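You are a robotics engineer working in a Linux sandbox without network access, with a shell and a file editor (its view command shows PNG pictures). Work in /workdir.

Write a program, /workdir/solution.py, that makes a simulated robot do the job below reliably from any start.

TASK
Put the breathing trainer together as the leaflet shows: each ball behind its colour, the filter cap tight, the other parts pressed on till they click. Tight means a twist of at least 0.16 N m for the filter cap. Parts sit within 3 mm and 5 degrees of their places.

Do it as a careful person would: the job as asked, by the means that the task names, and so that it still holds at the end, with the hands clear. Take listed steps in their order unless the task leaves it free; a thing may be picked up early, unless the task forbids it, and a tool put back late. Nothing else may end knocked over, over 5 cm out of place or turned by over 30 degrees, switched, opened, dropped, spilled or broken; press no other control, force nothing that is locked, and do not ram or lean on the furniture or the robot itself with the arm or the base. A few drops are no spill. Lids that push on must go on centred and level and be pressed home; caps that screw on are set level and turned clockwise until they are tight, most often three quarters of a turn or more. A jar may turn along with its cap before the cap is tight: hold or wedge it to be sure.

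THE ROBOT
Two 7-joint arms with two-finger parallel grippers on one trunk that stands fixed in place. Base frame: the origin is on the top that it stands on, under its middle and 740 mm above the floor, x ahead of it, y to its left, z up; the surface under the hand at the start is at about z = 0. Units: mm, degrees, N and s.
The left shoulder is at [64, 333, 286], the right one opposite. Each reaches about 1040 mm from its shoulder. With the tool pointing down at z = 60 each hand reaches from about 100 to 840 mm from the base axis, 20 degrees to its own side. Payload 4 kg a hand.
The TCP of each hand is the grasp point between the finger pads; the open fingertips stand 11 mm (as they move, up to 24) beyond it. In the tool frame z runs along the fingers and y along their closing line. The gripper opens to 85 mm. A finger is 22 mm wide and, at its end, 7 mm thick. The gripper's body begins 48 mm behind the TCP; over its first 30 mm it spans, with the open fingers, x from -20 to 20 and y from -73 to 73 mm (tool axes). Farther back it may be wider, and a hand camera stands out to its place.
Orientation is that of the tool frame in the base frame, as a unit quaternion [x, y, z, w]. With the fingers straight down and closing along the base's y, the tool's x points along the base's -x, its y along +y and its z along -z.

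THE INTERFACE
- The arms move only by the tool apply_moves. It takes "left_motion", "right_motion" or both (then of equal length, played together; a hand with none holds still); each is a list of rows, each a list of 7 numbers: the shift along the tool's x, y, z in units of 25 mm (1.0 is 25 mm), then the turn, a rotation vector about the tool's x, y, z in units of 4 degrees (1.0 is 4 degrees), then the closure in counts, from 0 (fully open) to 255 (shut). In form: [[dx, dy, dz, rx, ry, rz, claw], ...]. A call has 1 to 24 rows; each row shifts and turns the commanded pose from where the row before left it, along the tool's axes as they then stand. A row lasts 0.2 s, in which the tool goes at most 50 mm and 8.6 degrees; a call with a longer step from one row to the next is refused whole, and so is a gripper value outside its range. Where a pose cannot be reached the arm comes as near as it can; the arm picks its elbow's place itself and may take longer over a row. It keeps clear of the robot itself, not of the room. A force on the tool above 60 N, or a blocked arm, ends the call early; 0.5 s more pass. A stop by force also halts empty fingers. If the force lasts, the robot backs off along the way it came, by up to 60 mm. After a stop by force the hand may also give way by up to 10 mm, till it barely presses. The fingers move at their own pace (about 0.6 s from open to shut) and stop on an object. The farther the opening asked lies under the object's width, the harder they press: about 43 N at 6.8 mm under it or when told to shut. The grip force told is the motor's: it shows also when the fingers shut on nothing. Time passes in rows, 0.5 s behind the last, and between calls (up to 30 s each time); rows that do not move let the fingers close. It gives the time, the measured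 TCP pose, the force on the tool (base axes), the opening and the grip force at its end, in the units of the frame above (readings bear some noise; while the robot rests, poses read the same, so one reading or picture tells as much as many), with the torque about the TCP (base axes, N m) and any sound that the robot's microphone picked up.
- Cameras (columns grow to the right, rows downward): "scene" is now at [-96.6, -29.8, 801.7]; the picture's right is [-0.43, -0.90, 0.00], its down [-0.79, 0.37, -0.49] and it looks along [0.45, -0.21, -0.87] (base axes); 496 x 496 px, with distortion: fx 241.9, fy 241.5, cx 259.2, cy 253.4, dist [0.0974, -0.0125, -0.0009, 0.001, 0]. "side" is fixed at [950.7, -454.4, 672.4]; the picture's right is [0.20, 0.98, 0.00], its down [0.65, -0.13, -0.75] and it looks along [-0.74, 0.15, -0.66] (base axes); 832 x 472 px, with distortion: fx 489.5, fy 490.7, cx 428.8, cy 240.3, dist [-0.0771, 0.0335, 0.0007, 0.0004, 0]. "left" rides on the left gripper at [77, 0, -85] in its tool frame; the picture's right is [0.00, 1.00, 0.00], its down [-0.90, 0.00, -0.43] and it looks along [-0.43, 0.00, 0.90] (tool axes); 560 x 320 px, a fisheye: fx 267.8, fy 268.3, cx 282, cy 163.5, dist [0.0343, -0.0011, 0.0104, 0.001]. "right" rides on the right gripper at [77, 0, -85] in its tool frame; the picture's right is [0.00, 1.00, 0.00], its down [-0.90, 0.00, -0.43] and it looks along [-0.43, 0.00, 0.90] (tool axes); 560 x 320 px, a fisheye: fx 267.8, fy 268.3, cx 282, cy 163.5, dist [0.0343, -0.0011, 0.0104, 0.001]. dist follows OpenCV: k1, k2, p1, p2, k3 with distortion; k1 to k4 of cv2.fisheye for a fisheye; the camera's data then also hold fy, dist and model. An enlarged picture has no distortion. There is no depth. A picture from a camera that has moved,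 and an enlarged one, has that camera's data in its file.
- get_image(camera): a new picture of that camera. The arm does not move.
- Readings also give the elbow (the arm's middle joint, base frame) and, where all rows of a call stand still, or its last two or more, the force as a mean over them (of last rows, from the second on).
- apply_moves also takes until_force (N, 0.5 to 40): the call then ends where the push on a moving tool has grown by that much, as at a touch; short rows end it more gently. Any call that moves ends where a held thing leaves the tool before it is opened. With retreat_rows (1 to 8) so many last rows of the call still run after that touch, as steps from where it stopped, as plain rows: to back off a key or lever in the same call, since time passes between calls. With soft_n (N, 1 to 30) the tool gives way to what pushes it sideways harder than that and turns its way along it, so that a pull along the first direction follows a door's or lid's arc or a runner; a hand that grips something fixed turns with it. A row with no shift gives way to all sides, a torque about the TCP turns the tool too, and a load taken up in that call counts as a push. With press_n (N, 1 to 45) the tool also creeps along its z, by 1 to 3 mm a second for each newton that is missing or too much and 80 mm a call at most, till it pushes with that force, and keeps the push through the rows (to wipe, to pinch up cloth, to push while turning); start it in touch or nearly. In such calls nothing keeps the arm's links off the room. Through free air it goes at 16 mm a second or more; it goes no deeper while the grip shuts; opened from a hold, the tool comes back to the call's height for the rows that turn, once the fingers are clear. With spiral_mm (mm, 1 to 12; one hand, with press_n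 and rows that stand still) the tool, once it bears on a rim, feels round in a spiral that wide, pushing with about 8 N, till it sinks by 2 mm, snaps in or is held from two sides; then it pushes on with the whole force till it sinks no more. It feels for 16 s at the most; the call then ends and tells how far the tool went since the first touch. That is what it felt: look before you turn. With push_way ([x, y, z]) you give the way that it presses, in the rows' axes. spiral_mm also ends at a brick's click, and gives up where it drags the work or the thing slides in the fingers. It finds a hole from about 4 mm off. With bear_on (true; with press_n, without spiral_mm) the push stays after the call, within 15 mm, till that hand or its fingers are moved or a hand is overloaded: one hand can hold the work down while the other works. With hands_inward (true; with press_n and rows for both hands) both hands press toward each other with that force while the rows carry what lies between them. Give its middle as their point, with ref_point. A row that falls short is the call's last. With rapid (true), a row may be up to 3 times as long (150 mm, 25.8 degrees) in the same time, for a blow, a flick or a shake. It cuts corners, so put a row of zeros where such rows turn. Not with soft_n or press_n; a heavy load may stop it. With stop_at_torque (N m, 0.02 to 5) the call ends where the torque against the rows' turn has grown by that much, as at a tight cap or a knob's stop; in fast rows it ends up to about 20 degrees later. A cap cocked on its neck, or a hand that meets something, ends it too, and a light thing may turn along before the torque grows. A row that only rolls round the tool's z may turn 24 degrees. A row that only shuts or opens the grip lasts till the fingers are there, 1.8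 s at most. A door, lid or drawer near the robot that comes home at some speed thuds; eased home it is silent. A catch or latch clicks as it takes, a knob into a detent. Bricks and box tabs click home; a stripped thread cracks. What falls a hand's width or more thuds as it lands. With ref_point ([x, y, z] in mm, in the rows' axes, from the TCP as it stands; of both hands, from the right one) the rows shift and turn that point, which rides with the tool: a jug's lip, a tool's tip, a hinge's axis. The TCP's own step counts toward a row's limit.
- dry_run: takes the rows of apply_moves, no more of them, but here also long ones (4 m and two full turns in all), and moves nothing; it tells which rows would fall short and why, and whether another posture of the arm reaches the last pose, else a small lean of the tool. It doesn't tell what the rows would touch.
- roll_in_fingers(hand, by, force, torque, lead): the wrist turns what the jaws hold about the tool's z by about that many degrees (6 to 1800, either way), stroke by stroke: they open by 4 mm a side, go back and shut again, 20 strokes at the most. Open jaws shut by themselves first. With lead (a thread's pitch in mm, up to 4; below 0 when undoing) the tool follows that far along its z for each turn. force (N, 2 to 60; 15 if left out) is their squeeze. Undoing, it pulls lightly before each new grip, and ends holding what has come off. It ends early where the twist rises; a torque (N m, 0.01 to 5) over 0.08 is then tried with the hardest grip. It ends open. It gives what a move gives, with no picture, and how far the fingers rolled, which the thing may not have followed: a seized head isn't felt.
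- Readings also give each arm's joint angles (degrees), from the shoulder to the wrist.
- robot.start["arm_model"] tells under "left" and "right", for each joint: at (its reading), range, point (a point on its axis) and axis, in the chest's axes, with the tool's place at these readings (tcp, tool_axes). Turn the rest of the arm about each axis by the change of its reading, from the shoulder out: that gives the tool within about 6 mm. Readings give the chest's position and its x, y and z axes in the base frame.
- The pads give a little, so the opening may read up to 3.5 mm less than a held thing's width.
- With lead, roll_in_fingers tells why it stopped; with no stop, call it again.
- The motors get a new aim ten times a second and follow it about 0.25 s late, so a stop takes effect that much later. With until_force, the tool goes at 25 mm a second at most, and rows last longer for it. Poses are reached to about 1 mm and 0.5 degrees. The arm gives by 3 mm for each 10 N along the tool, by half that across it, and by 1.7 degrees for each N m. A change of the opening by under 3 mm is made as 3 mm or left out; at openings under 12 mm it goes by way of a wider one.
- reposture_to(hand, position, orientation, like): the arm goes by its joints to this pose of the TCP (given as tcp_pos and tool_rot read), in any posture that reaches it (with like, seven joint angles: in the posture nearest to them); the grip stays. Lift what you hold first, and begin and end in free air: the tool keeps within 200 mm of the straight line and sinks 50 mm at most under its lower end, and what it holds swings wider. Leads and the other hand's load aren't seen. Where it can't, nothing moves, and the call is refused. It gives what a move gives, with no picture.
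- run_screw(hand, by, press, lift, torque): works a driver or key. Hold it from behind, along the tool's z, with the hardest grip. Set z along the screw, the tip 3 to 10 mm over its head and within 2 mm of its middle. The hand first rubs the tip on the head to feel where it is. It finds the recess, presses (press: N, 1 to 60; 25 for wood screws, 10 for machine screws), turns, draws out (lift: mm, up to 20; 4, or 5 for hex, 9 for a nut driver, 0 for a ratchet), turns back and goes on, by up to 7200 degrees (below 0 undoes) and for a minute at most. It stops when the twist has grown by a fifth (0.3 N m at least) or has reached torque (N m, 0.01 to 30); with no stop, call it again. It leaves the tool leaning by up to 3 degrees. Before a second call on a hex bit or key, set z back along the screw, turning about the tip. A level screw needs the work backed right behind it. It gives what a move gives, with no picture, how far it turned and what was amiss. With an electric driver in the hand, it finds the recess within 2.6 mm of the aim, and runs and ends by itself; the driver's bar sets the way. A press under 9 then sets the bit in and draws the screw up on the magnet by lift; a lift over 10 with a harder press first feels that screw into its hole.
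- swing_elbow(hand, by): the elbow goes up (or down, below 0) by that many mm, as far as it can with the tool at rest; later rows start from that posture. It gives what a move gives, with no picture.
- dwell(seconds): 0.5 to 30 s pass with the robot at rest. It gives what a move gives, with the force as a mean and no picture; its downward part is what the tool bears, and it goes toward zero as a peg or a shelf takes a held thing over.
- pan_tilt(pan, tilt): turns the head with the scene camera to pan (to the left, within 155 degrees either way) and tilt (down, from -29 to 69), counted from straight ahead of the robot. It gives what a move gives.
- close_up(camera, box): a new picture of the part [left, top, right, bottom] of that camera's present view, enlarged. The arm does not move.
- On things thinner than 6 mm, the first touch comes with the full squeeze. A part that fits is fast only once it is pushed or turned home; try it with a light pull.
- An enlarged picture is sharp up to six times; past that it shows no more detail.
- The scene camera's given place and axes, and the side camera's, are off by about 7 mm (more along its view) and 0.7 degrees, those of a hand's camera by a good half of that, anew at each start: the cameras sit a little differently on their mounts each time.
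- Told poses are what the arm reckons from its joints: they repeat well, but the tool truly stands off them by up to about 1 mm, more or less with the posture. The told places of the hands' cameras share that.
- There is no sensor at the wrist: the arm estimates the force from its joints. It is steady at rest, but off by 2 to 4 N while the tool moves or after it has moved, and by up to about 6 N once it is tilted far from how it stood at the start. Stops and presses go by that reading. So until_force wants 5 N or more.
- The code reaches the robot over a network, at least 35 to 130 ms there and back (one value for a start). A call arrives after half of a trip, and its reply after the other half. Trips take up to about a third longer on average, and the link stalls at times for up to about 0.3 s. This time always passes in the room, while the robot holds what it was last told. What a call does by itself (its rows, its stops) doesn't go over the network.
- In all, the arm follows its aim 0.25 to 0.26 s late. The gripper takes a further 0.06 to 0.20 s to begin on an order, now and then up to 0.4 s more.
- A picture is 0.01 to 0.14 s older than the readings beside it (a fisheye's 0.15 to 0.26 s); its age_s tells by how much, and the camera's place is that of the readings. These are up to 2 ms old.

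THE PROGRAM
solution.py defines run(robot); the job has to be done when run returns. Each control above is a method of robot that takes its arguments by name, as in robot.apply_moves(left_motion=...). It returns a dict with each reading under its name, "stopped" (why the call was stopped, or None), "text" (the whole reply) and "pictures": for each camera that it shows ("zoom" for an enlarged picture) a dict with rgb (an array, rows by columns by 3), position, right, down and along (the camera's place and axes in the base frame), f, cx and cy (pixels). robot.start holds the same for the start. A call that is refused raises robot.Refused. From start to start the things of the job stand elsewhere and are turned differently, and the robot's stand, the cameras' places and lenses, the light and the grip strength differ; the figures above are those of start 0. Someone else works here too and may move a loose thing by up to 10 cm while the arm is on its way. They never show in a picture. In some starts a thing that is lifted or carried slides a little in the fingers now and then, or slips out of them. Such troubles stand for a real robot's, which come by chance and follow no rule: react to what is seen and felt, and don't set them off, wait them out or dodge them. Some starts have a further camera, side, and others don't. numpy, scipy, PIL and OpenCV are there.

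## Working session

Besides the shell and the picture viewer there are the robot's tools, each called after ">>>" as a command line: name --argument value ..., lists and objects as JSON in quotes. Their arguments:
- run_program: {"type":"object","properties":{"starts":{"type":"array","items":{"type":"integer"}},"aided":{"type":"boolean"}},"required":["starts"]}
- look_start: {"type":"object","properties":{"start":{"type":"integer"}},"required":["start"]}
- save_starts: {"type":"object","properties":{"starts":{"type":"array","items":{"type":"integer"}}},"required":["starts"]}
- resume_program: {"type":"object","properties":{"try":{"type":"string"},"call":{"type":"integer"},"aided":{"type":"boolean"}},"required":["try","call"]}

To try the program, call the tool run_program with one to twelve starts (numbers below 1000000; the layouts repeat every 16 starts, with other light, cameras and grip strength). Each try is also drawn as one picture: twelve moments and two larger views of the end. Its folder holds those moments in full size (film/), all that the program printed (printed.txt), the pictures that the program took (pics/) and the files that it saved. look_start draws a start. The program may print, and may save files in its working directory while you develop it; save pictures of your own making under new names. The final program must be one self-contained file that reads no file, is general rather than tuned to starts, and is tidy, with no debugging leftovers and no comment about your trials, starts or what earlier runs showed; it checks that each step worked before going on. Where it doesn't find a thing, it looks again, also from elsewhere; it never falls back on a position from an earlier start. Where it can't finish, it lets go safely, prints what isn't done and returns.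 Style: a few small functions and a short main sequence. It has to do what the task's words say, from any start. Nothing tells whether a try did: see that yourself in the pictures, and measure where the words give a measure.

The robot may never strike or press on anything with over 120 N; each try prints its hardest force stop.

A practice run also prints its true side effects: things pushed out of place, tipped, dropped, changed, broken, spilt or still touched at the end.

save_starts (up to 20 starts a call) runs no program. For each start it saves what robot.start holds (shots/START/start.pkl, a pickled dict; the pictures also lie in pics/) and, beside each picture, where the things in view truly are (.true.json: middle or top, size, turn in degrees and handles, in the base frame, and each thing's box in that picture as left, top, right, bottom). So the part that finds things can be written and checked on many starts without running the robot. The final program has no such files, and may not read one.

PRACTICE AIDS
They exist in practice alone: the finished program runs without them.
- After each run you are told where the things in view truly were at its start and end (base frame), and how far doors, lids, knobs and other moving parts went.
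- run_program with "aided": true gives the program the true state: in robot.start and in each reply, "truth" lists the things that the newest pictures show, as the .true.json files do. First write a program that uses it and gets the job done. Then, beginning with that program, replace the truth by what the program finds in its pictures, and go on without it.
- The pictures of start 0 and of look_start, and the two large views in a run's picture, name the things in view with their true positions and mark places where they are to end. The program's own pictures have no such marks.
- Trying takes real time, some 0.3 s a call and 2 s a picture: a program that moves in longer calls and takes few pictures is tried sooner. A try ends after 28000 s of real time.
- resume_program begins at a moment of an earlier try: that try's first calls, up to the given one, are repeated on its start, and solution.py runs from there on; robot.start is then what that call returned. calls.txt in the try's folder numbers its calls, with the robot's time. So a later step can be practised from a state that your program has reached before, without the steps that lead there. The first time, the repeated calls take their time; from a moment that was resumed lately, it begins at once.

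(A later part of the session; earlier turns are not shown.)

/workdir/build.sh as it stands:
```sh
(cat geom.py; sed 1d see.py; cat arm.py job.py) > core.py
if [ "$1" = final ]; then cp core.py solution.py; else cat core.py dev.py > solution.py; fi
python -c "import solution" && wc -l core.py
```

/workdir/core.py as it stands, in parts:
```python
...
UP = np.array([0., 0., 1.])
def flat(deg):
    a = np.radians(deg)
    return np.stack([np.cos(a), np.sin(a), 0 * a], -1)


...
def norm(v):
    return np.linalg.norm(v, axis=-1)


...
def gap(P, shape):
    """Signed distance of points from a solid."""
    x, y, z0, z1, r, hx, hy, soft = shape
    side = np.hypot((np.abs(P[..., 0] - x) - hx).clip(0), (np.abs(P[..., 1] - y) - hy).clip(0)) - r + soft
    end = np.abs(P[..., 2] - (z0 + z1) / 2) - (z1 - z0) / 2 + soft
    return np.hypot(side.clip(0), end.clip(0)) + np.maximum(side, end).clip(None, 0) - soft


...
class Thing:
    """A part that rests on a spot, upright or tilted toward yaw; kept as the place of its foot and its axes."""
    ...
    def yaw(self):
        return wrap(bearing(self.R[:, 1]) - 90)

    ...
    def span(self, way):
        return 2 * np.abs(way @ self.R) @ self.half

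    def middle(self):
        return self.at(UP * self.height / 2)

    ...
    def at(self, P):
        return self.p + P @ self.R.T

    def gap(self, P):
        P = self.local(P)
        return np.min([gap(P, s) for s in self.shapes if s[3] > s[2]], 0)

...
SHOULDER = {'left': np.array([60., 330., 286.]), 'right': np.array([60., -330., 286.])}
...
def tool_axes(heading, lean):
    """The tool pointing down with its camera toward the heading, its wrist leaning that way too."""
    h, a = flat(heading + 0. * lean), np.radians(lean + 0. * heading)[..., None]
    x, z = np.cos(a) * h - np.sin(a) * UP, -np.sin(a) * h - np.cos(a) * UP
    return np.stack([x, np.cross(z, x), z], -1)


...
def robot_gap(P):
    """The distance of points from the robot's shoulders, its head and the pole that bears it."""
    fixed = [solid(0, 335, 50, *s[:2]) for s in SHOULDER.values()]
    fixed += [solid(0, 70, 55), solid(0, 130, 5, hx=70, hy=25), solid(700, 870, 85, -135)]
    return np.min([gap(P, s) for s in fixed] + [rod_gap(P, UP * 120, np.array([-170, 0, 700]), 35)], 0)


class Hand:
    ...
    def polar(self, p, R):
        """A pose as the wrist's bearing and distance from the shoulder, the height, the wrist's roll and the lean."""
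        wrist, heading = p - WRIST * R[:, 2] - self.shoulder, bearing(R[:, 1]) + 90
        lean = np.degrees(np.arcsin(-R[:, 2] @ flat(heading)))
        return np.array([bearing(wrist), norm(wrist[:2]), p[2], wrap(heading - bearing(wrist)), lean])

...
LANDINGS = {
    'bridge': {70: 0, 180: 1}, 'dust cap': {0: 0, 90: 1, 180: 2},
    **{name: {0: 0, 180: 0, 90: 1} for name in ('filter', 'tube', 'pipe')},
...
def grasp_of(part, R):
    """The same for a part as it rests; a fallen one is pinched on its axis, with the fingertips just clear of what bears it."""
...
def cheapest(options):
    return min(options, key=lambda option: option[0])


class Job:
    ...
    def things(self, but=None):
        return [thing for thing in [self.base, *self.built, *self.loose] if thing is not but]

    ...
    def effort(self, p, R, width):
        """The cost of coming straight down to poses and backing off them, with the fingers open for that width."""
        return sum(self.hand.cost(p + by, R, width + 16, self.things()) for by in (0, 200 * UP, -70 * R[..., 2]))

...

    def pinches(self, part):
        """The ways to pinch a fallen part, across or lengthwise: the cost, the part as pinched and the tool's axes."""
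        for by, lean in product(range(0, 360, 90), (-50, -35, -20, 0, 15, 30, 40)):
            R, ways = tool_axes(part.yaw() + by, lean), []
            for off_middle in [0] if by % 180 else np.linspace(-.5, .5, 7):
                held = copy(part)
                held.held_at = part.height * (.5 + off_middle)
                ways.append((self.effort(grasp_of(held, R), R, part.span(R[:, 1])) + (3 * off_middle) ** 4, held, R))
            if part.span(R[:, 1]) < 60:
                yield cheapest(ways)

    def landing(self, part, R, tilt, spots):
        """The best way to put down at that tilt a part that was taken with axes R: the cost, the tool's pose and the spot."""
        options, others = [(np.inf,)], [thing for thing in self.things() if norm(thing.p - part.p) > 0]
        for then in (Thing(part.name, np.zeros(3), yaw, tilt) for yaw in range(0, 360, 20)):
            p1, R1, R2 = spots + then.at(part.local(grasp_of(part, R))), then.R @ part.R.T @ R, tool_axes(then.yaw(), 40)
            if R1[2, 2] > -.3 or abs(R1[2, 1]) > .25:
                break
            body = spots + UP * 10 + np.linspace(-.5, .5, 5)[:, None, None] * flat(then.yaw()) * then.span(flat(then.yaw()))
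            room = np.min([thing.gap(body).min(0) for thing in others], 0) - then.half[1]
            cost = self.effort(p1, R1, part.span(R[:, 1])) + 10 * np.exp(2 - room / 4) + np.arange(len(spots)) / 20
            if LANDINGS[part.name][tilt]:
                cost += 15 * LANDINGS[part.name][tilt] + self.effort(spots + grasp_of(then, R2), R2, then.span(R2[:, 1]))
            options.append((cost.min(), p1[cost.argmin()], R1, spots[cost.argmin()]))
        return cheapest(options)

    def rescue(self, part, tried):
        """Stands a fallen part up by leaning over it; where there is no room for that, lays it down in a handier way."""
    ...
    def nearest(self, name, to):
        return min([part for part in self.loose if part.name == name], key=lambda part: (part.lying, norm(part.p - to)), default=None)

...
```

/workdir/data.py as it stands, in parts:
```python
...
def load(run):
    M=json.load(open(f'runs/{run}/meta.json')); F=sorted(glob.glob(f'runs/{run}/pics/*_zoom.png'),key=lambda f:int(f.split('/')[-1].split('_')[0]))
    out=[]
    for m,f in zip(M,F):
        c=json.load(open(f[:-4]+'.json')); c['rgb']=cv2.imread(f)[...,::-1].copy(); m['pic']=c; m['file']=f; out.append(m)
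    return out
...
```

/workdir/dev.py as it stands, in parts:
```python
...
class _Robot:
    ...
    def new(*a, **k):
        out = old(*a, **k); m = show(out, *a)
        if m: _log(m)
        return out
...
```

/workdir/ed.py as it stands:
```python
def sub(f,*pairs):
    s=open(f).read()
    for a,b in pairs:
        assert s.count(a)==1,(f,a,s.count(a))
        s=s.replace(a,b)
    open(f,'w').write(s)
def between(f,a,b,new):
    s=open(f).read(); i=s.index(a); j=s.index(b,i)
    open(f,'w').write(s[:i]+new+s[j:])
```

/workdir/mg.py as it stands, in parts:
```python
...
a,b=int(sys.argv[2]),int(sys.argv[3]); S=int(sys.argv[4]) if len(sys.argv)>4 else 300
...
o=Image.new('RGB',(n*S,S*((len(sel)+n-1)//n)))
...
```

```bash
cd /workdir && awk '/== bridge/,/DROPSUM bridge/' runs/046_start148/log.txt | cut -c1-200 | head -90
```

```text
== bridge #486 cpu 114
      @ [240.  88.  98.] H55 L40 J[ 13  33  -2 134 -57  45 -19]
    #490 conf bridge 0.96 q0.84 [234.7  80.1  -0.7] -124.6 T0 err[ 0.7 -0.9 -0.5] tilt0
      #491 t900.2 [240.2  87.7  27.7] w 60.8 0.1 F [-1.  -0.6 -0.5] Tz 0.17 until_force=15
  take bridge lying True at [234.9  79.9  10.5] held 15 H55 L40 True
      @ [478. 440. 103.] H-80 L-70 J[-62  67 -26  85 -32  78 142]
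      #496 t914.0 [476.6 438.5  79.5] w 38.0 56.6 F [-0.7 -2.5  0. ] Tz 0.17 until_force=6 stopped in row 1 (left hand): the force on the tool changed by as much as was asked; the commanded pose now l
  put [476.7 439.   83.1] H-80 L-70
      @ [550. 439. 382.] H15 L4 J[ -8  30  11  52  -6 102   1]
  RESTS [492.0, 465.0, 11.0] [-299.   10.   11.] tilt 180
    #503 cand bridge 0.59 [495.8 466.1  11.1] -94 T0 err[3.8 1.1 0.1] tilt180
      @ [503. 493. 243.] H75 L4 J[ -7  28  23  84 -14  73 -42]
    #507 cand bridge 0.44 [494.1 464.9  11.2] -94 T0 err[ 2.1 -0.1  0.2] tilt180
    #507 cand bridge LYING 0.40 [494.6 464.9  11.2] -94 T180 err[ 2.6 -0.1  0.2] tilt180
    #507 cand bridge LYING 0.71 [495.1 463.3  11.2] 86 T180 err[ 3.1 -1.7  0.2] tilt180
      @ [502. 491. 242.] H75 L4 J[ -7  27  23  84 -14  73 -42]
    #511 cand bridge LYING 0.41 [494.  464.7  11.2] 86 T180 err[ 2.  -0.3  0.2] tilt180
      @ [453. 519. 376.] H105 L9 J[-12  19  31  73 -18  94 -64]
    #515 cand bridge 0.61 [493.5 465.7  11.1] -94 T0 err[1.5 0.7 0.1] tilt180
      @ [518. 480. 244.] H30 L4 J[-10  30  16  80  -8  76  -4]
    #519 cand bridge LYING 0.62 [492.6 465.9  11.2] 86 T180 err[0.6 0.9 0.2] tilt180
      @ [518. 480. 242.] H30 L4 J[-9 29 16 80 -8 75 -4]
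      @ [546. 333. 376.] H-60 L9 J[  2  28  -4  57  10 100  55]
    #527 cand bridge 0.44 [495.5 458.9  11.1] -93 T0 err[ 3.5 -6.1  0.1] tilt180
      @ [498. 495. 376.] H105 L9 J[ -9  24  30  67 -20  96 -70]
    #532 cand bridge 0.67 [493.9 465.6  11.2] -94 T0 err[1.9 0.6 0.2] tilt180
      @ [521. 473. 243.] H15 L4 J[-11  29  10  80  -5  76   6]
    #536 cand bridge LYING 0.74 [493.8 465.6  11.2] -94 T180 err[1.8 0.6 0.2] tilt180
      @ [522. 473. 242.] H15 L4 J[-11  29  10  80  -5  75   7]
      @ [442. 499. 376.] H-60 L9 J[-19  15  -2  76  10  90  77]
    #544 cand bridge 0.48 [494.5 461.4  11.2] -94 T0 err[ 2.5 -3.6  0.2] tilt180
    #544 cand bridge LYING 0.59 [494.5 461.3  11.2] 86 T180 err[ 2.5 -3.7  0.2] tilt180
      @ [519. 448. 243.] H-30 L4 J[-11  27   3  83   1  73  44]
      @ [403. 330. 376.] H0 L9 J[ 3 11  4 82 -1 96  1]
    #552 cand bridge 0.43 [228.3 340.8  31.1] -149 T0 err[-263.7 -124.2   20.1] tilt180
      @ [494. 614. 384.] H0 L4 J[-27  32  12  49  -4 102  36]
    #556 cand bridge 0.50 [496.8 463.8  11.1] -94 T0 err[ 4.8 -1.2  0.1] tilt180
    #556 cand bridge LYING 0.63 [496.5 463.9  11.2] 87 T180 err[ 4.5 -1.1  0.2] tilt180
      @ [524. 457. 243.] H-15 L4 J[-11  29   6  80  -1  75  31]
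    #560 cand bridge 0.43 [493.9 463.1  11.2] -92 T0 err[ 1.9 -1.9  0.2] tilt180
    #560 cand bridge 0.44 [233.  356.4  31.1] 31 T0 err[-259.  -108.6   20.1] tilt180
      @ [314. 406. 377.] H60 L9 J[ -8  -2  15  96  -5  93 -37]
    #564 cand bridge 0.41 [221.6 354.4  31.1] 23 T0 err[-270.4 -110.6   20.1] tilt180
      @ [161. 573. 376.] H120 L9 J[-32  -5  40  98  -4  92 -49]
    #568 cand bridge 0.42 [492.  471.   11.2] -99 T0 err[-0.   6.   0.2] tilt180
    #568 cand bridge 0.41 [211.6 359.1  31.1] 31 T0 err[-280.4 -105.9   20.1] tilt180
      @ [243. 608. 377.] H60 L9 J[-29  10  34  85  -5  96   4]
      @ [450. 221. 377.] H75 L9 J[ 18  13  13  80 -12  89 -81]
      @ [480.  38. 384.] H-75 L4 J[ 29  32 -15  50  10 102  34]
      @ [277. 126. 376.] H-15 L9 J[ 31   4  -8  90  -3  94 -25]
      @ [186.  11. 376.] H-90 L9 J[ 49  12 -28  82   8  96  13]
      @ [-48. 196. 376.] H135 L9 J[ 88 -25 -29 109  -4  90 110]
      @ [ 70. -89. 376.] H-150 L9 J[ 72  22 -34  72  18  97  46]
      @ [ 57.  50. 377.] H-45 L9 J[ 64   1 -20  94  -5  92 -39]
      @ [ 120. -141.  384.] H-105 L4 J[ 70  28 -26  59  12 100  13]
  STUCK I cannot find the bridge
DROPSUM bridge #486-607 from flip rests [-299.   10.   11.] tilt 180 -> I cannot find the bridge
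```

```bash
cd /workdir && cat mg.py && python mg.py 046_start148 500 545 330 m.png
```

```text
import sys,glob
from PIL import Image, ImageDraw
d='runs/'+sys.argv[1]
calls=[int(l.split()[0]) for l in open(d+'/calls.txt') if 'close_up' in l]
f=sorted(glob.glob(d+'/pics/*zoom.png'))
a,b=int(sys.argv[2]),int(sys.argv[3]); S=int(sys.argv[4]) if len(sys.argv)>4 else 300
sel=[(c,x) for c,x in zip(calls,f) if a<=c<=b]
n=1500//S
o=Image.new('RGB',(n*S,S*((len(sel)+n-1)//n)))
for k,(c,x) in enumerate(sel):
    i=Image.open(x).convert('RGB'); i.thumbnail((S,S)); ImageDraw.Draw(i).text((3,3),str(c),fill='red'); o.paste(i,(k%n*S,k//n*S))
o.save(sys.argv[5] if len(sys.argv)>5 else '/tmp/m.png'); print(len(calls),len(f),[c for c,_ in sel])
133 133 [503, 507, 511, 515, 519, 523, 527, 532, 536, 540, 544]
```

View /workdir/m.png

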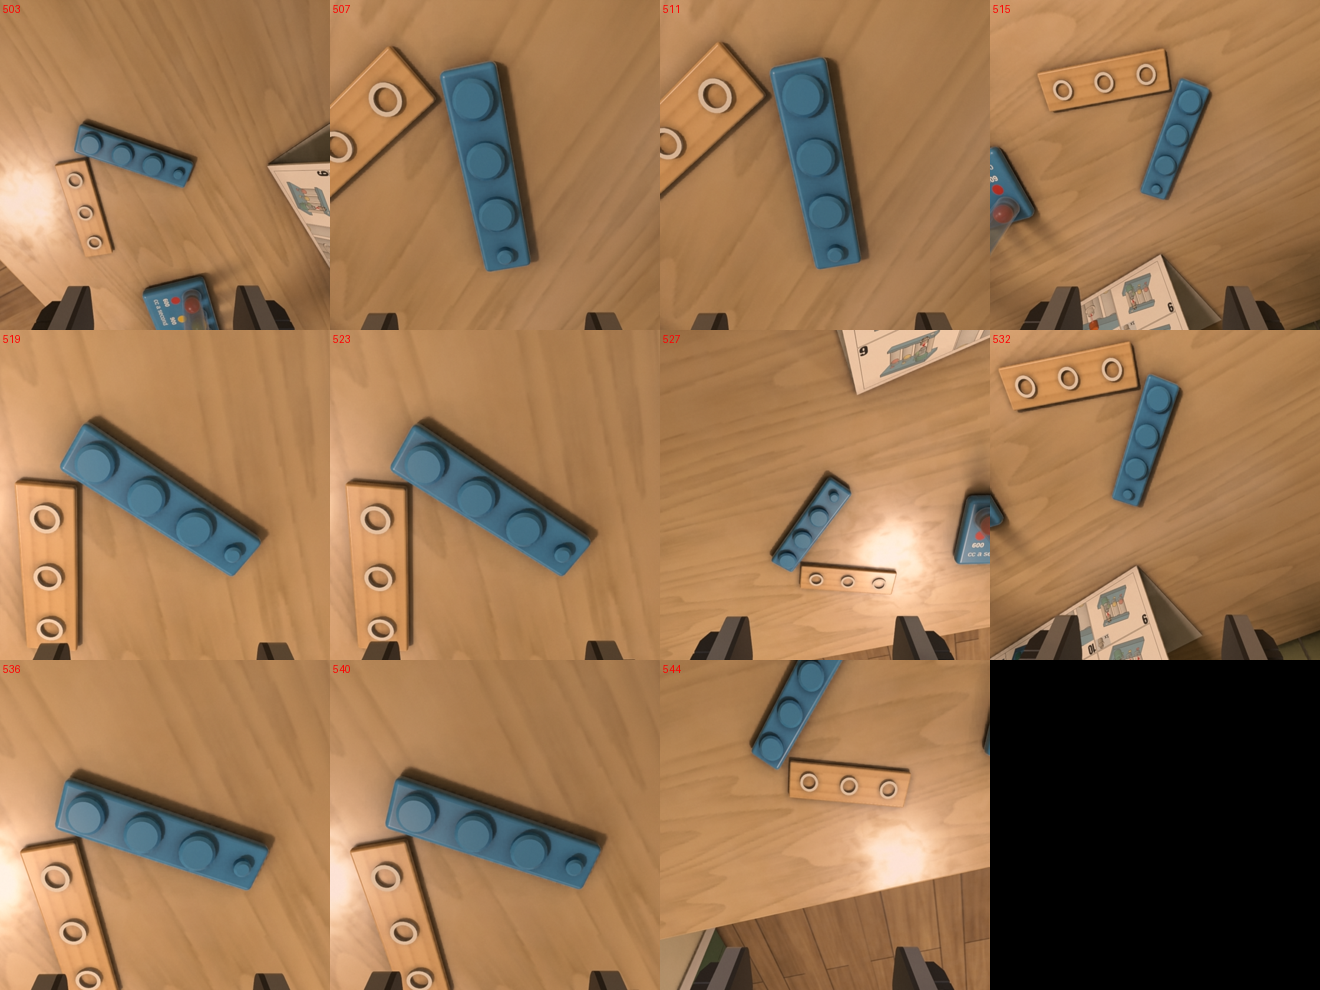

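```bash
cd /workdir && cat tf.py; echo ----; cat data.py; echo ----; ls shots | head -40 | tr '\n' ' '; ls shots/0 shots/0/pics; python - <<'E'
import json
m=json.load(open('runs/046_start148/meta.json'))
print(len(m)); 
seen={}
for r in m[:20]:
    for t in r['truth'] or []:
        seen[(t['name'],tuple(t['centre']))]=t
for t in seen.values(): print({k:v for k,v in t.items() if k not in('box','boxes')})
E
```

```text
import re,time
from tc import *
import core as C
def jobs(name):
    out=[]; L=open(f'runs/{name}/log.txt',errors='ignore').read().split('\n'); n=0
    for l in L:
        m=re.search(r'#(\d+)',l)
        if m and 'DROPSUM' not in l: n=int(m[1])
        if 'DEV DROP' in l: out.append((name,n))
    return out
def scene(name,n,k=2):
    meta=json.load(open(f'runs/{name}/meta.json')); F=pics(name)
    es=[e for e in meta if e['n']>n][1:1+k]; tag=es[0]['tag']; m=np.array(es[0]['mount'])
    wood=C.WOOD+np.median([np.median(view(C,F[e['n']],m).colours,(0,1)) for e in meta[1:6]],0)
    for e in es:
        v=view(C,F[e['n']],m,wood)
        if v.eye[2]<330: continue
        T={}
        for f in [x for x in meta if x['n']<=e['n']]:
            for u in f['truth'] or []:
                if u['name']!='clear tube' or f is e: T[u['name']+str(u['centre'])*(u['name']=='clear tube')]=u
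        start=[u['centre'] for f in meta if f['tag']=='start' for u in f['truth']]
        others,goal=[],[]
        for u in T.values():
            nm=NAME.get(u['name'],u['name']); nm={'ball rest':'rest'}.get(nm,nm); c=np.array(u['centre'])
            if nm==tag and (nm!='tube' or u['tilt']%180>3 or (c[2]<60 and min(C.norm(c-start))>8)): goal.append(u); continue
            t=C.Thing(nm,c*[1,1,0],u.get('yaw',u.get('turn',0)))
            if nm=='leaflet': t.p=(c-t.R[:,1]*148.5)*[1,1,0]-C.flat(t.yaw()+90)*12
            elif nm!='base': t.p=c-C.UP*t.height/2
            others.append(t)
        yield e['n'],tag,v,sorted(others,key=lambda t:t.name!='base'),goal
def one(a):
    name,n=a; out=[]
    for k,tag,v,others,goal in scene(name,n):
        t0=time.process_time(); t=C.spot(v,tag,v.eye,600,others,fallen=True); dt=time.process_time()-t0
        goal=[u for u in goal if v.shows(np.array(u['centre']))]
        if t:
            u=min(goal,key=lambda u:C.norm(t.middle()-u['centre']),default=None)
            out.append(f"#{k} T{t.tilt():.0f}/{u and u['tilt']} z{u and u['centre'][2]:} err {(t.middle()-u['centre']).round() if u else t.middle().round()} {dt:.0f}s")
        else: out.append(f"#{k} NONE {[(u['centre'][2],u['tilt']) for u in goal]} {dt:.0f}s")
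    return f'{name[9:]} {tag if out else ""} '+' | '.join(out)
if __name__=='__main__':
    J=[j for d in sorted(glob.glob(f'runs/{sys.argv[1]}*')) for j in jobs(d[5:])]
    for r in Pool(2).imap(one,J): print(r,flush=True)
----
import json,glob,numpy as np,cv2,pickle
def load(run):
    M=json.load(open(f'runs/{run}/meta.json')); F=sorted(glob.glob(f'runs/{run}/pics/*_zoom.png'),key=lambda f:int(f.split('/')[-1].split('_')[0]))
    out=[]
    for m,f in zip(M,F):
        c=json.load(open(f[:-4]+'.json')); c['rgb']=cv2.imread(f)[...,::-1].copy(); m['pic']=c; m['file']=f; out.append(m)
    return out
RUNS=['012_start%d'%i for i in (1,3,4,6,10,13)]
NAME={'trainer base':'base','top bridge':'bridge','air filter':'filter','clear tube':'tube','air pipe':'pipe','ribbed connector':'connector'}
from geom import *
def things(T):
    out=[]
    for t in T:
        n=NAME.get(t['name'],t['name'])
        if n not in SHAPES: continue
        z=t['foot_top_z'][0]
        if 'ball' in n and z<15: z=9.4
        if n=='bridge' and z>50: z=t['foot_top_z'][1]-22
        out.append(Thing(n,np.array([*t['centre'][:2],z])-(n=='leaflet')*97*flat(t['yaw']+90),t['yaw']))
    return out
def draw(im,view,P,col=(0,255,255)):
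    for u in view.project(P): cv2.circle(im,tuple(np.round(u*8).astype(int)),6,col,-1,cv2.LINE_AA,3)
def sheet(ims,cols,size=None,name='/tmp/m.png'):
    if size: ims=[cv2.resize(i,(size,size),interpolation=cv2.INTER_AREA) for i in ims]
    ims=ims+[ims[0]*0]*(-len(ims)%cols)
    cv2.imwrite(name,np.vstack([np.hstack(ims[i:i+cols]) for i in range(0,len(ims),cols)]))
----
0 1 10 11 12 13 14 15 2 3 4 5 6 7 8 9 shots/0:
pics
start.pkl

shots/0/pics:
000_left.json
000_left.png
000_left.true.json
000_right.json
000_right.png
000_right.true.json
000_scene.json
000_scene.png
000_scene.true.json
000_side.json
000_side.png
000_side.true.json
133
{'name': 'trainer base', 'centre': [230.0, 303.0, 17.0], 'size': [166.0, 106.0, 34.0], 'yaw': -158.0, 'tilt': 0, 'foot_top_z': [0.0, 34.0]}
{'name': 'red ball', 'centre': [349.0, 496.0, 22.0], 'size': [25.0, 25.0, 25.0], 'yaw': -65.0, 'tilt': 0, 'foot_top_z': [9.0, 34.0]}
{'name': 'yellow ball', 'centre': [439.0, 538.0, 22.0], 'size': [25.0, 25.0, 25.0], 'yaw': -65.0, 'tilt': 0, 'foot_top_z': [9.0, 34.0]}
{'name': 'green ball', 'centre': [394.0, 517.0, 22.0], 'size': [25.0, 25.0, 25.0], 'yaw': -65.0, 'tilt': 0, 'foot_top_z': [9.0, 34.0]}
{'name': 'air filter', 'centre': [125.0, 165.0, 12.0], 'size': [22.0, 22.0, 24.0], 'yaw': -52.0, 'tilt': 0, 'foot_top_z': [0.0, 24.0]}
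{'name': 'clear tube', 'centre': [362.0, 372.0, 53.0], 'size': [32.0, 32.0, 105.0], 'yaw': -139.0, 'tilt': 0, 'foot_top_z': [0.0, 105.0]}
{'name': 'clear tube', 'centre': [312.0, 428.0, 53.0], 'size': [32.0, 32.0, 105.0], 'yaw': -125.0, 'tilt': 0, 'foot_top_z': [0.0, 105.0]}
{'name': 'clear tube', 'centre': [550.0, 545.0, 53.0], 'size': [32.0, 32.0, 105.0], 'yaw': -131.0, 'tilt': 0, 'foot_top_z': [0.0, 105.0]}
{'name': 'air pipe', 'centre': [169.0, 118.0, 53.0], 'size': [19.0, 19.0, 105.0], 'yaw': -149.0, 'tilt': 0, 'foot_top_z': [0.0, 105.0]}
{'name': 'top bridge', 'centre': [234.0, 81.0, 11.0], 'size': [156.0, 38.0, 22.0], 'yaw': -125.0, 'tilt': 0, 'foot_top_z': [0.0, 22.0]}
{'name': 'filter cap', 'centre': [46.0, 178.0, 22.0], 'size': [39.0, 39.0, 44.0], 'yaw': -59.0, 'tilt': 0, 'foot_top_z': [0.0, 44.0]}
{'name': 'ribbed connector', 'centre': [95.0, 128.0, 25.0], 'size': [23.0, 23.0, 50.0], 'yaw': -105.0, 'tilt': 0, 'foot_top_z': [0.0, 50.0]}
{'name': 'mouthpiece', 'centre': [92.0, 245.0, 17.0], 'size': [28.0, 28.0, 34.0], 'yaw': -108.0, 'tilt': 0, 'foot_top_z': [0.0, 35.0]}
{'name': 'dust cap', 'centre': [-41.0, 221.0, 8.0], 'size': [24.0, 24.0, 16.0], 'yaw': -171.0, 'tilt': 0, 'foot_top_z': [0.0, 17.0]}
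{'name': 'leaflet', 'centre': [472.0, 63.0, 133.0], 'size': [420.0, 193.0, 265.0], 'yaw': -128.0, 'tilt': 0, 'foot_top_z': [0.0, 265.0]}
{'name': 'ball rest', 'centre': [394.0, 517.0, 6.0], 'size': [150.0, 44.0, 12.0], 'yaw': -155.0, 'tilt': 0, 'foot_top_z': [0.0, 12.0]}
{'name': 'air filter', 'centre': [193.0, 176.0, 12.0], 'size': [22.0, 22.0, 24.0], 'yaw': -50.0, 'tilt': 0, 'foot_top_z': [0.0, 24.0]}
{'name': 'air filter', 'centre': [81.0, 153.0, 11.0], 'size': [22.0, 22.0, 24.0], 'yaw': -166.0, 'tilt': 90, 'foot_top_z': [-2.0, 24.0]}
{'name': 'ribbed connector', 'centre': [92.0, 126.0, 25.0], 'size': [23.0, 23.0, 50.0], 'yaw': -105.0, 'tilt': 0, 'foot_top_z': [0.0, 50.0]}
```

```bash
cd /workdir && cat > tp.py <<'E'
"""offline test of the rescue planner"""
import sys,json,glob,pickle,time,numpy as np
from multiprocessing import Pool
import core as C
from core import UP,norm,flat,Thing
NAME={'trainer base':'base','top bridge':'bridge','air filter':'filter','clear tube':'tube','air pipe':'pipe','ribbed connector':'connector','ball rest':'rest'}
class Rb: pass
def layout(n):
    T={}
    for f in glob.glob(f'shots/{n}/pics/*.true.json'):
        d=json.load(open(f)); d=d['things'] if isinstance(d,dict) else d
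        for u in d:
            if 'centre' in u: T[u['name'],tuple(u['centre'])]=u
    for f in sorted(glob.glob('runs/*/meta.json')):
        if int(f.split('start')[1].split('/')[0])%16==n and len(T)<16:
            for e in json.load(open(f))[:12]:
                for u in (e['truth'] or []) if e['tag']=='start' else []:
                    if not any(k[0]==u['name'] and (norm(np.array(k[1])-u['centre'])<30 or u['name']!='clear tube') for k in T): T[u['name'],tuple(u['centre'])]=u
    return list(T.values())
def job(n,name,L):
    r=Rb(); r.start=pickle.load(open(f'shots/{n}/start.pkl','rb')); j=C.Job(r)
    for u in L:
        nm=NAME.get(u['name'],u['name']); c=np.array(u['centre'])
        if nm not in C.SHAPES: continue
        t=Thing(nm,c*[1,1,0],u['yaw'])
        if nm=='leaflet': t.p=t.p-97*flat(u['yaw']+90)
        if nm=='base': j.base=t
        else: j.loose.append(t)
    side='left' if j.base.p[1]>0 else 'right'; j.hand=C.Hand(r,side)
    j.loose.append(Thing('idle hand',C.SHOULDER[side]*[1,-1,0]+[290,0,470]))
    for nm,seat in C.STEPS:
        p=j.nearest(nm,j.base.p)
        if p: j.loose.remove(p); j.cleared.append(p.middle())
        if nm==name: return j,(p.p if p else j.base.p)
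        j.built.append(Thing(nm,j.base.at(np.array(seat)),j.base.yaw()))
def one(a):
    n,name,tilt,L=a; rng=np.random.default_rng(n); out=[]
    for k in range(3):
        j,p0=job(n,name,L)
        while 1:
            s=rng.random(); at=(p0*s+j.base.p*(1-s)+rng.normal(size=3)*70)*[1,1,0]
            part=Thing(name,at,rng.random()*360,tilt)
            if min([t.gap(at+UP*10) for t in j.things()]+[C.robot_gap(at)-30])>max(part.half)*.7+8: break
        j.loose.append(part); s=[]; tried=[]; st={}
        def take(part,R):
            st['c']=j.effort(C.grasp_of(part,R),R,part.span(R[:,1])); j.loose.remove(part); st['rel']=(R.T@(part.p-C.grasp_of(part,R)),R.T@part.R); st['R']=R; return True
        def put(p,R):
            t=Thing(name,p,0,1); t.p,t.R=p+R@st['rel'][0],R@st['rel'][1]; st['t']=t
            s.append(f"{j.hand.polar(p,st['R'])[4]:.0f}>{j.hand.polar(p,R)[4]:.0f}:T{t.tilt():.0f}({st['c']:.0f},{j.effort(p,R,t.span(R[:,1])):.0f})")
        def search(nm,spot):
            t=st['t']; T=round(t.tilt()); T=0 if T<80 or (T==180 and name in('tube','pipe','filter')) else T
            j.loose.append(Thing(name,spot,t.yaw() if T%180 or name=='bridge' else 0,T))
        j.take,j.put_down,j.search=take,put,search; t0=time.process_time()
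        try:
            for _ in range(5):
                if not j.loose[-1].lying: break
                j.rescue(j.loose[-1],tried)
            else: s.append('LOOP')
        except C.Stuck: s.append('STUCK')
        out.append(' '.join(s))
    return f'{n} '+' | '.join(out)+f' {time.process_time()-t0:.0f}s'
if __name__=='__main__':
    try: LL=pickle.load(open('layouts.pkl','rb'))
    except Exception: LL=[layout(n) for n in range(16)]; pickle.dump(LL,open('layouts.pkl','wb')); print([len(l) for l in LL])
    for r in Pool(2).imap(one,[(n,sys.argv[1],int(sys.argv[2]),LL[n]) for n in range(0,16,int(sys.argv[3]) if len(sys.argv)>3 else 1)]): print(r,flush=True)
E
python - <<'E'
from ed import *
between('job.py','    def pinches(','    def landing(','''    def pinches(self, part):
        """The ways to pinch a fallen part, across or lengthwise: the cost, the part as pinched and the tool's axes."""
        for by, lean in product(range(0, 360, 90 if max(part.half) < 30 else 180), (-50, -35, -20, 0, 15, 30, 40)):
            R, ways = tool_axes(part.yaw() + by, lean), []
            for off_middle in [0] if by % 180 else np.linspace(-.5, .5, 7):
                held = copy(part)
                held.held_at = part.height * (.5 + off_middle)
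                ways.append((self.effort(grasp_of(held, R), R, part.span(R[:, 1])) + (3 * off_middle) ** 4, held, R))
            yield cheapest(ways)

''')
sub('job.py',("'bridge': {70: 0, 180: 1}","'bridge': {70: 0, 290: 0, 180: 1}"))
E
sh build.sh; time python tp.py bridge 180; python tp.py "dust cap" 180 2
```

```text
1163 core.py
[16, 16, 16, 16, 16, 16, 16, 16, 16, 16, 16, 16, 16, 16, 16, 16]
0 40>-70:T70(1,2) | -50>60:T70(2,0) | STUCK 0s
1 -50>60:T70(5,0) | 40>-70:T70(3,8) | 40>-70:T70(1,3) 3s
2 40>-70:T70(3,4) | 40>-70:T70(3,6) | -50>60:T70(4,0) 4s
3 40>-70:T70(12,1) | 40>-70:T70(5,3) | -50>60:T70(1,0) 3s
4 40>-70:T70(1,7) | 30>30:T180(1,0) -50>60:T70(6,0) | 40>-70:T70(1,7) 2s
5 40>-70:T70(2,4) | 40>-70:T70(2,2) | 15>15:T180(1,0) 40>-70:T70(1,2) 6s
6 0>0:T180(1,0) -50>60:T70(6,0) | 40>-70:T70(4,4) | 0>0:T180(1,0) -50>60:T70(5,0) 6s
7 40>-70:T70(1,4) | -50>60:T70(4,0) | -50>60:T70(2,0) 4s
8 15>15:T180(1,0) 40>-70:T70(1,7) | 15>15:T180(1,0) 40>-70:T70(1,3) | 40>-70:T70(1,3) 4s
9 -50>60:T70(2,0) | 15>15:T180(1,0) 40>-70:T70(1,2) | 15>15:T180(1,0) 40>-70:T70(1,2) 3s
10 15>15:T180(1,0) 40>-70:T70(1,2) | 0>-0:T180(1,0) 40>-70:T70(1,2) | 40>-70:T70(1,2) 3s
11 0>0:T180(1,0) -50>60:T70(1,0) | -50>60:T70(2,0) | 15>15:T180(1,0) 40>-70:T70(1,1) 4s
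12 40>-70:T70(1,7) | 40>-70:T70(1,7) | 40>-70:T70(1,9) 3s
13 0>0:T180(1,0) 40>-70:T70(1,6) | 15>15:T180(1,0) 40>-70:T70(1,9) | 40>-70:T70(1,6) 2s
14 -50>60:T70(3,0) | 0>-0:T180(1,0) -50>60:T70(2,0) | 15>15:T180(1,0) 40>-70:T70(1,3) 5s
15 -50>60:T70(1,0) | -50>60:T70(11,0) | 15>15:T180(2,0) 40>-70:T70(1,3) 4s
0 40>-50:T90(2,1) 0>-0:T90(2,0) -50>40:T0(4,0) | 30>-60:T90(12,3) -50>40:T0(6,0) | 30>-60:T90(7,2) -50>40:T0(4,0) 12s
2 40>40:T180(13,0) 40>-50:T90(2,1) -50>40:T0(3,0) | 40>-50:T90(2,1) -50>40:T0(3,0) | 15>15:T180(2,0) 30>-60:T90(2,2) -50>40:T0(3,0) 16s
4 40>-50:T90(3,14) -50>40:T0(15,0) | STUCK | 40>40:T180(4,0) 40>-50:T90(2,5) -50>40:T0(11,0) 12s
6 -50>40:T90(3,0) 40>40:T90(2,0) -50>40:T0(5,0) | 40>-50:T90(2,3) -50>40:T0(12,0) | STUCK 0s
8 40>-50:T90(2,3) -50>40:T0(8,0) | 40>-50:T90(3,3) -50>40:T0(8,0) | 30>-60:T90(7,4) -50>40:T0(8,0) 9s
10 40>-50:T90(5,3) 15>15:T90(2,0) 40>40:T90(2,0) -50>40:T0(15,0) | STUCK | 40>-50:T90(2,3) 15>15:T90(2,0) 40>40:T90(2,0) -50>40:T0(15,0) 24s
12 40>-50:T90(2,3) 15>15:T90(2,0) -50>40:T0(14,0) | 30>30:T180(2,0) 40>-50:T90(3,3) 40>-50:T0(3,6) | 40>-50:T90(2,3) 15>15:T90(2,0) -50>40:T0(14,0) 20s
14 40>-50:T90(2,2) 40>40:T90(2,0) -50>40:T0(12,0) | 40>40:T180(2,0) 30>-60:T90(2,3) 40>40:T90(2,0) -50>40:T0(12,0) | 40>-50:T90(2,2) 40>40:T90(2,0) -50>40:T0(12,0) 15s
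real	1m42.554s
user	3m0.733s
sys	0m0.119s
```

```bash
cd /workdir && for s in 148 149 150; do awk '/== dust cap/,/DROPSUM dust/' runs/046_start$s/log.txt | cut -c1-200 | head -24; done; python mg.py 046_start148 649 700 300 m.png
```

```text
== dust cap #649 cpu 156
      @ [-50. 219.  97.] H-180 L40 J[128  45 -46 128  35  70 -24]
    #654 conf dust cap 0.98 q0.80 [-41.7 221.8  -0.2] 0.0 T0 err[-0.7  0.8 -0.7] tilt0
      #655 t1171.2 [-51.6 221.3  27.7] w 40.5 0.0 F [-0.8 -0.2  0.1] Tz 0.09 until_force=15
  take dust cap lying True at [-41.7 221.3   7.3] held 8 H-180 L40 True
      #657 t1176.4 [-15.1  73.7 344.7] w 23.5 56.4 F [-0.1  0.4 -1. ] Tz 0.11 left hand out of reach, approached as far as the arm can: row 16 (row 16: the arm would meet the robot's body; short by 8.
  TRAVEL MISS [-51.  222.6 343.9] [259.2  97.   42.2] H-160 L-50 J[111  12 -58 106  16 108   7]
  UNTWIST
      #660 t1181.7 [-14.7  74.4 356.4] w 23.5 56.0 F [-0.8  0.4 -1.4] Tz 0.08 left hand out of reach, approached as far as the arm can: row 9 (row 9: the arm would meet the robot's body; short by 8.0 
  TRAVEL MISS [-51.6 223.3 359.6] [259.2  97.   42.2] H-160 L-50 J[111  11 -58 104  15 110   8]
      #662 t1185.0 [-51.6 223.1 359.5] w 36.5 0.0 F [-1.  -0.2 -0.3] Tz 0.01 heard: thud
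      #663 t1186.5 [-85.6 222.6 400.4] w 36.5 0.1 F [-0.2 -0.1 -0.7] Tz 0.15 left hand out of reach, approached as far as the arm can: row 2 (row 2: joint 6 at its end (1 is at the shoulder); short by
  put [259.2  97.   22.2] H-160 L-50
      @ [328.  39. 376.] H-30 L9 J[ 64  18  27  74 -10  99  -8]
  RESTS [454.0, -208.0, 9.0] [ 86. 562.   9.] tilt 90
      @ [329. 141. 376.] H30 L9 J[ 61   5  37  90 -10  91 -53]
      @ [185.  11. 376.] H-90 L9 J[80 10 11 84  1 95 21]
      @ [277. 126. 376.] H-15 L9 J[ 63   3  25  91  -4  94 -23]
      @ [ 70. -89. 376.] H-150 L9 J[92 18 -2 73  8 94 56]
      @ [450. 220. 377.] H75 L9 J[ 40  14  41  81 -18  90 -74]
      @ [ 120. -142.  383.] H-105 L4 J[85 26  3 59  0 99 22]
      @ [-48. 196. 377.] H135 L9 J[118 -20 -15 109   4  90  93]
      @ [480.  36. 384.] H-75 L4 J[ 51  33  33  51 -14 103  50]
      @ [313. 405. 376.] H60 L9 J[ 45  -6  62  98   0  92 -44]
== dust cap #584 cpu 258
      @ [ 385. -638.   98.] H-180 L30 J[  85  -38  137  124   -6   11 -112]
    #589 conf dust cap 0.97 q0.72 [ 393.1 -637.    -0.2] -0.0 T0 err[ 0.1  1.  -0.7] tilt0
      #590 t1194.6 [ 385.1 -637.    28.5] w 40.5 0.0 F [1.7 1.3 0.9] Tz 0.15 until_force=15
  take dust cap lying True at [ 393.1 -637.     7.3] held 8 H-180 L30 False
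  STUCK the dust cap lies where I cannot take it
DROPSUM dust cap #584-595 from flip rests None -> the dust cap lies where I cannot take it
== dust cap #708 cpu 145
      @ [ 430. -600.   99.] H0 L-20 J[-36  29  13 118 -49  28  90]
    #712 conf dust cap 0.96 q0.85 [ 435.5 -599.9   -0.1] -0.0 T1 err[-1.4  0.1 -0.6] tilt0
      #713 t1306.6 [ 430.  -600.3   28.2] w 40.5 0.1 F [-1.  -0.2 -1.2] Tz -0.14 until_force=15
  take dust cap lying True at [ 435.6 -600.2    7.4] held 8 H0 L-20 True
      #715 t1312.0 [ 377.2 -515.8  193.9] w 23.5 49.9 F [-2.5 -0.1  3.2] Tz 0.38 right hand out of reach, approached as far as the arm can: row 17 (row 17: joint 6 at its end (1 is at the shoulder); s
  TRAVEL MISS [ 429.6 -601.9  194.2] [ 381.2 -510.    37.4] H0 L70 J[-22  20  31 112 -39  44  77]
  UNTWIST
      #719 t1326.8 [ 368.3 -507.1  202.3] w 23.5 49.7 F [-3.3  0.2  2.9] Tz 0.3 right hand out of reach, approached as far as the arm can: row 19 (row 19: joint 6 at its end (1 is at the shoulder); sh
  TRAVEL MISS [ 301.7 -507.3  380.2] [ 381.2 -510.    37.4] H0 L70 J[ -6 -19  20 110  10  68 -13]
      #721 t1332.2 [ 301.6 -507.3  379.6] w 36.3 0.1 F [-2.  -0.4 -0.7] Tz 0.1 heard: thud
  put [ 381.2 -510.    17.4] H0 L70
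      @ [ 449. -561.  377.] H-30 L9 J[-14  28  31  61 -12 104  11]
  RESTS [304.0, -492.0, 8.0] [234.   3.   8.] tilt 0
    #726 cand dust cap 0.92 [ 303.3 -492.4    7.5] 0 T0 err[-0.7 -0.4 -0.5] tilt0
      @ [ 296. -520.  239.] H-105 L4 J[ -2   6  45 116  -8  62 -54]
    #730 cand dust cap 0.92 [ 303.2 -492.5    7.5] 0 T0 err[-0.8 -0.5 -0.5] tilt0
    agree 0.93 [ 303.2 -492.5    7.5] 0 T0
    #730 cand dust cap LYING 0.69 [ 302.8 -492.4   12. ] -84 T90 err[-1.2 -0.4  4. ] tilt0
    agree 0.77 [ 302.8 -492.4   12. ] -84 T90
    #730 cand dust cap LYING 0.74 [ 303.2 -492.5    7.5] 0 T180 err[-0.8 -0.5 -0.5] tilt0
    agree 0.85 [ 303.2 -492.5    7.5] 0 T180
  SEARCH dust cap T0 err[-0.8 -0.5 -0.5] tilt0
  STUCK the dust cap lies where I cannot take it
133 133 [654, 668, 672, 677, 681, 686, 692, 697]
```

View /workdir/m.png

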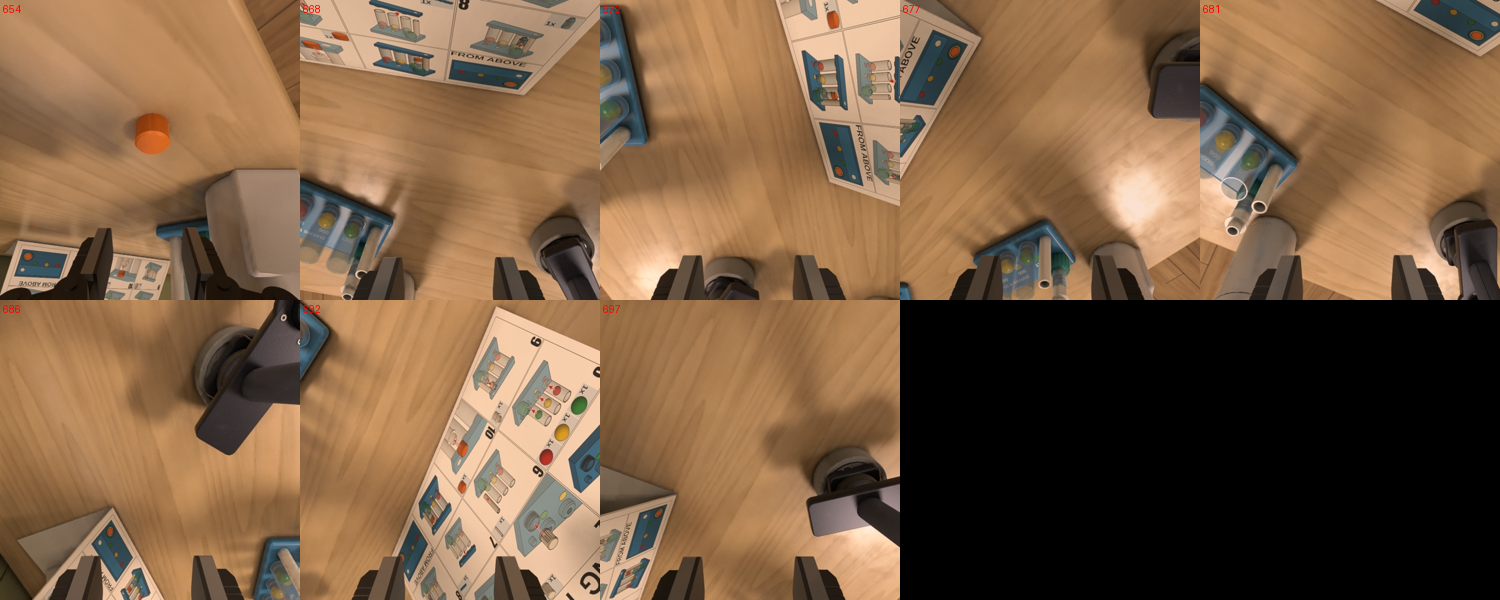

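```bash
cd /workdir && cat tc.py | head -30; python mg.py 046_start148 490 490 700 m1.png; python mg.py 046_start149 495 542 370 m2.png; python -c "
from PIL import Image
a=Image.open('m1.png').crop((0,0,700,700));b=Image.open('m2.png');o=Image.new('RGB',(1480,700+b.size[1]));o.paste(a,(0,0));o.paste(b,(0,700));o.save('m.png')"
```

```text
import glob,json,sys,importlib
import numpy as np
from PIL import Image
from multiprocessing import Pool
np.set_printoptions(precision=2,suppress=True,linewidth=200)
NAME = {'trainer base': 'base', 'top bridge': 'bridge', 'air filter': 'filter', 'clear tube': 'tube', 'air pipe': 'pipe', 'ribbed connector': 'connector'}
def pics(name):
    d='runs/'+name; calls=[int(l.split()[0]) for l in open(d+'/calls.txt') if 'close_up' in l]; f=sorted(glob.glob(d+'/pics/*zoom.png'))
    return dict(zip(calls,f)) if len(f)==len(calls) else None
def view(C,f,mount,*wood):
    pic=json.load(open(f[:-3]+'json')); pic['rgb']=np.array(Image.open(f).convert('RGB'))
    A=np.array([pic[k] for k in ('right','down','along')]); R=C.Rot.from_matrix(A.T@C.CAMERA_AXES).as_matrix()
    v=C.View(pic,R,mount,*wood); v.rgb=pic['rgb']; return v
def one(name):
    meta=json.load(open(f'runs/{name}/meta.json')); F=pics(name); out=[]
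    T={}
    for e in meta:
        if e['tag']=='start':
            for u in e['truth'] or []: T[(NAME.get(u['name'],u['name']),*np.round(np.array(u['centre'])/15))]=u
    b=[u for k,u in T.items() if k[0]=='base'][0]
    for mod in ('core_old','core'):
        C=importlib.import_module(mod); new=mod=='core'; m=np.zeros(6); views={} if new else []; near=np.array(b['centre'])*[1,1,0]; worst=0
        for e in meta[1:6]:
            v=view(C,F[e['n']],m); seen=C.spot(v,'base',near,40,least=.25)
            if not seen: return None
            if new: views[v]=v.project(seen.p)
            else: views.append(v)
            m,mis=C.calibrate(views,seen,m); near=seen.p; worst=max(worst,mis)
        wood=[C.WOOD+np.median([np.median(v.colours,(0,1)) for v in views],0)] if new else []
        names=sorted([n for n,_ in C.STEPS],key=list(C.TINTS).index); things=[seen]; errs=[]
133 133 [490]
111 111 [499, 502, 508, 519, 523, 527, 530, 535]
```

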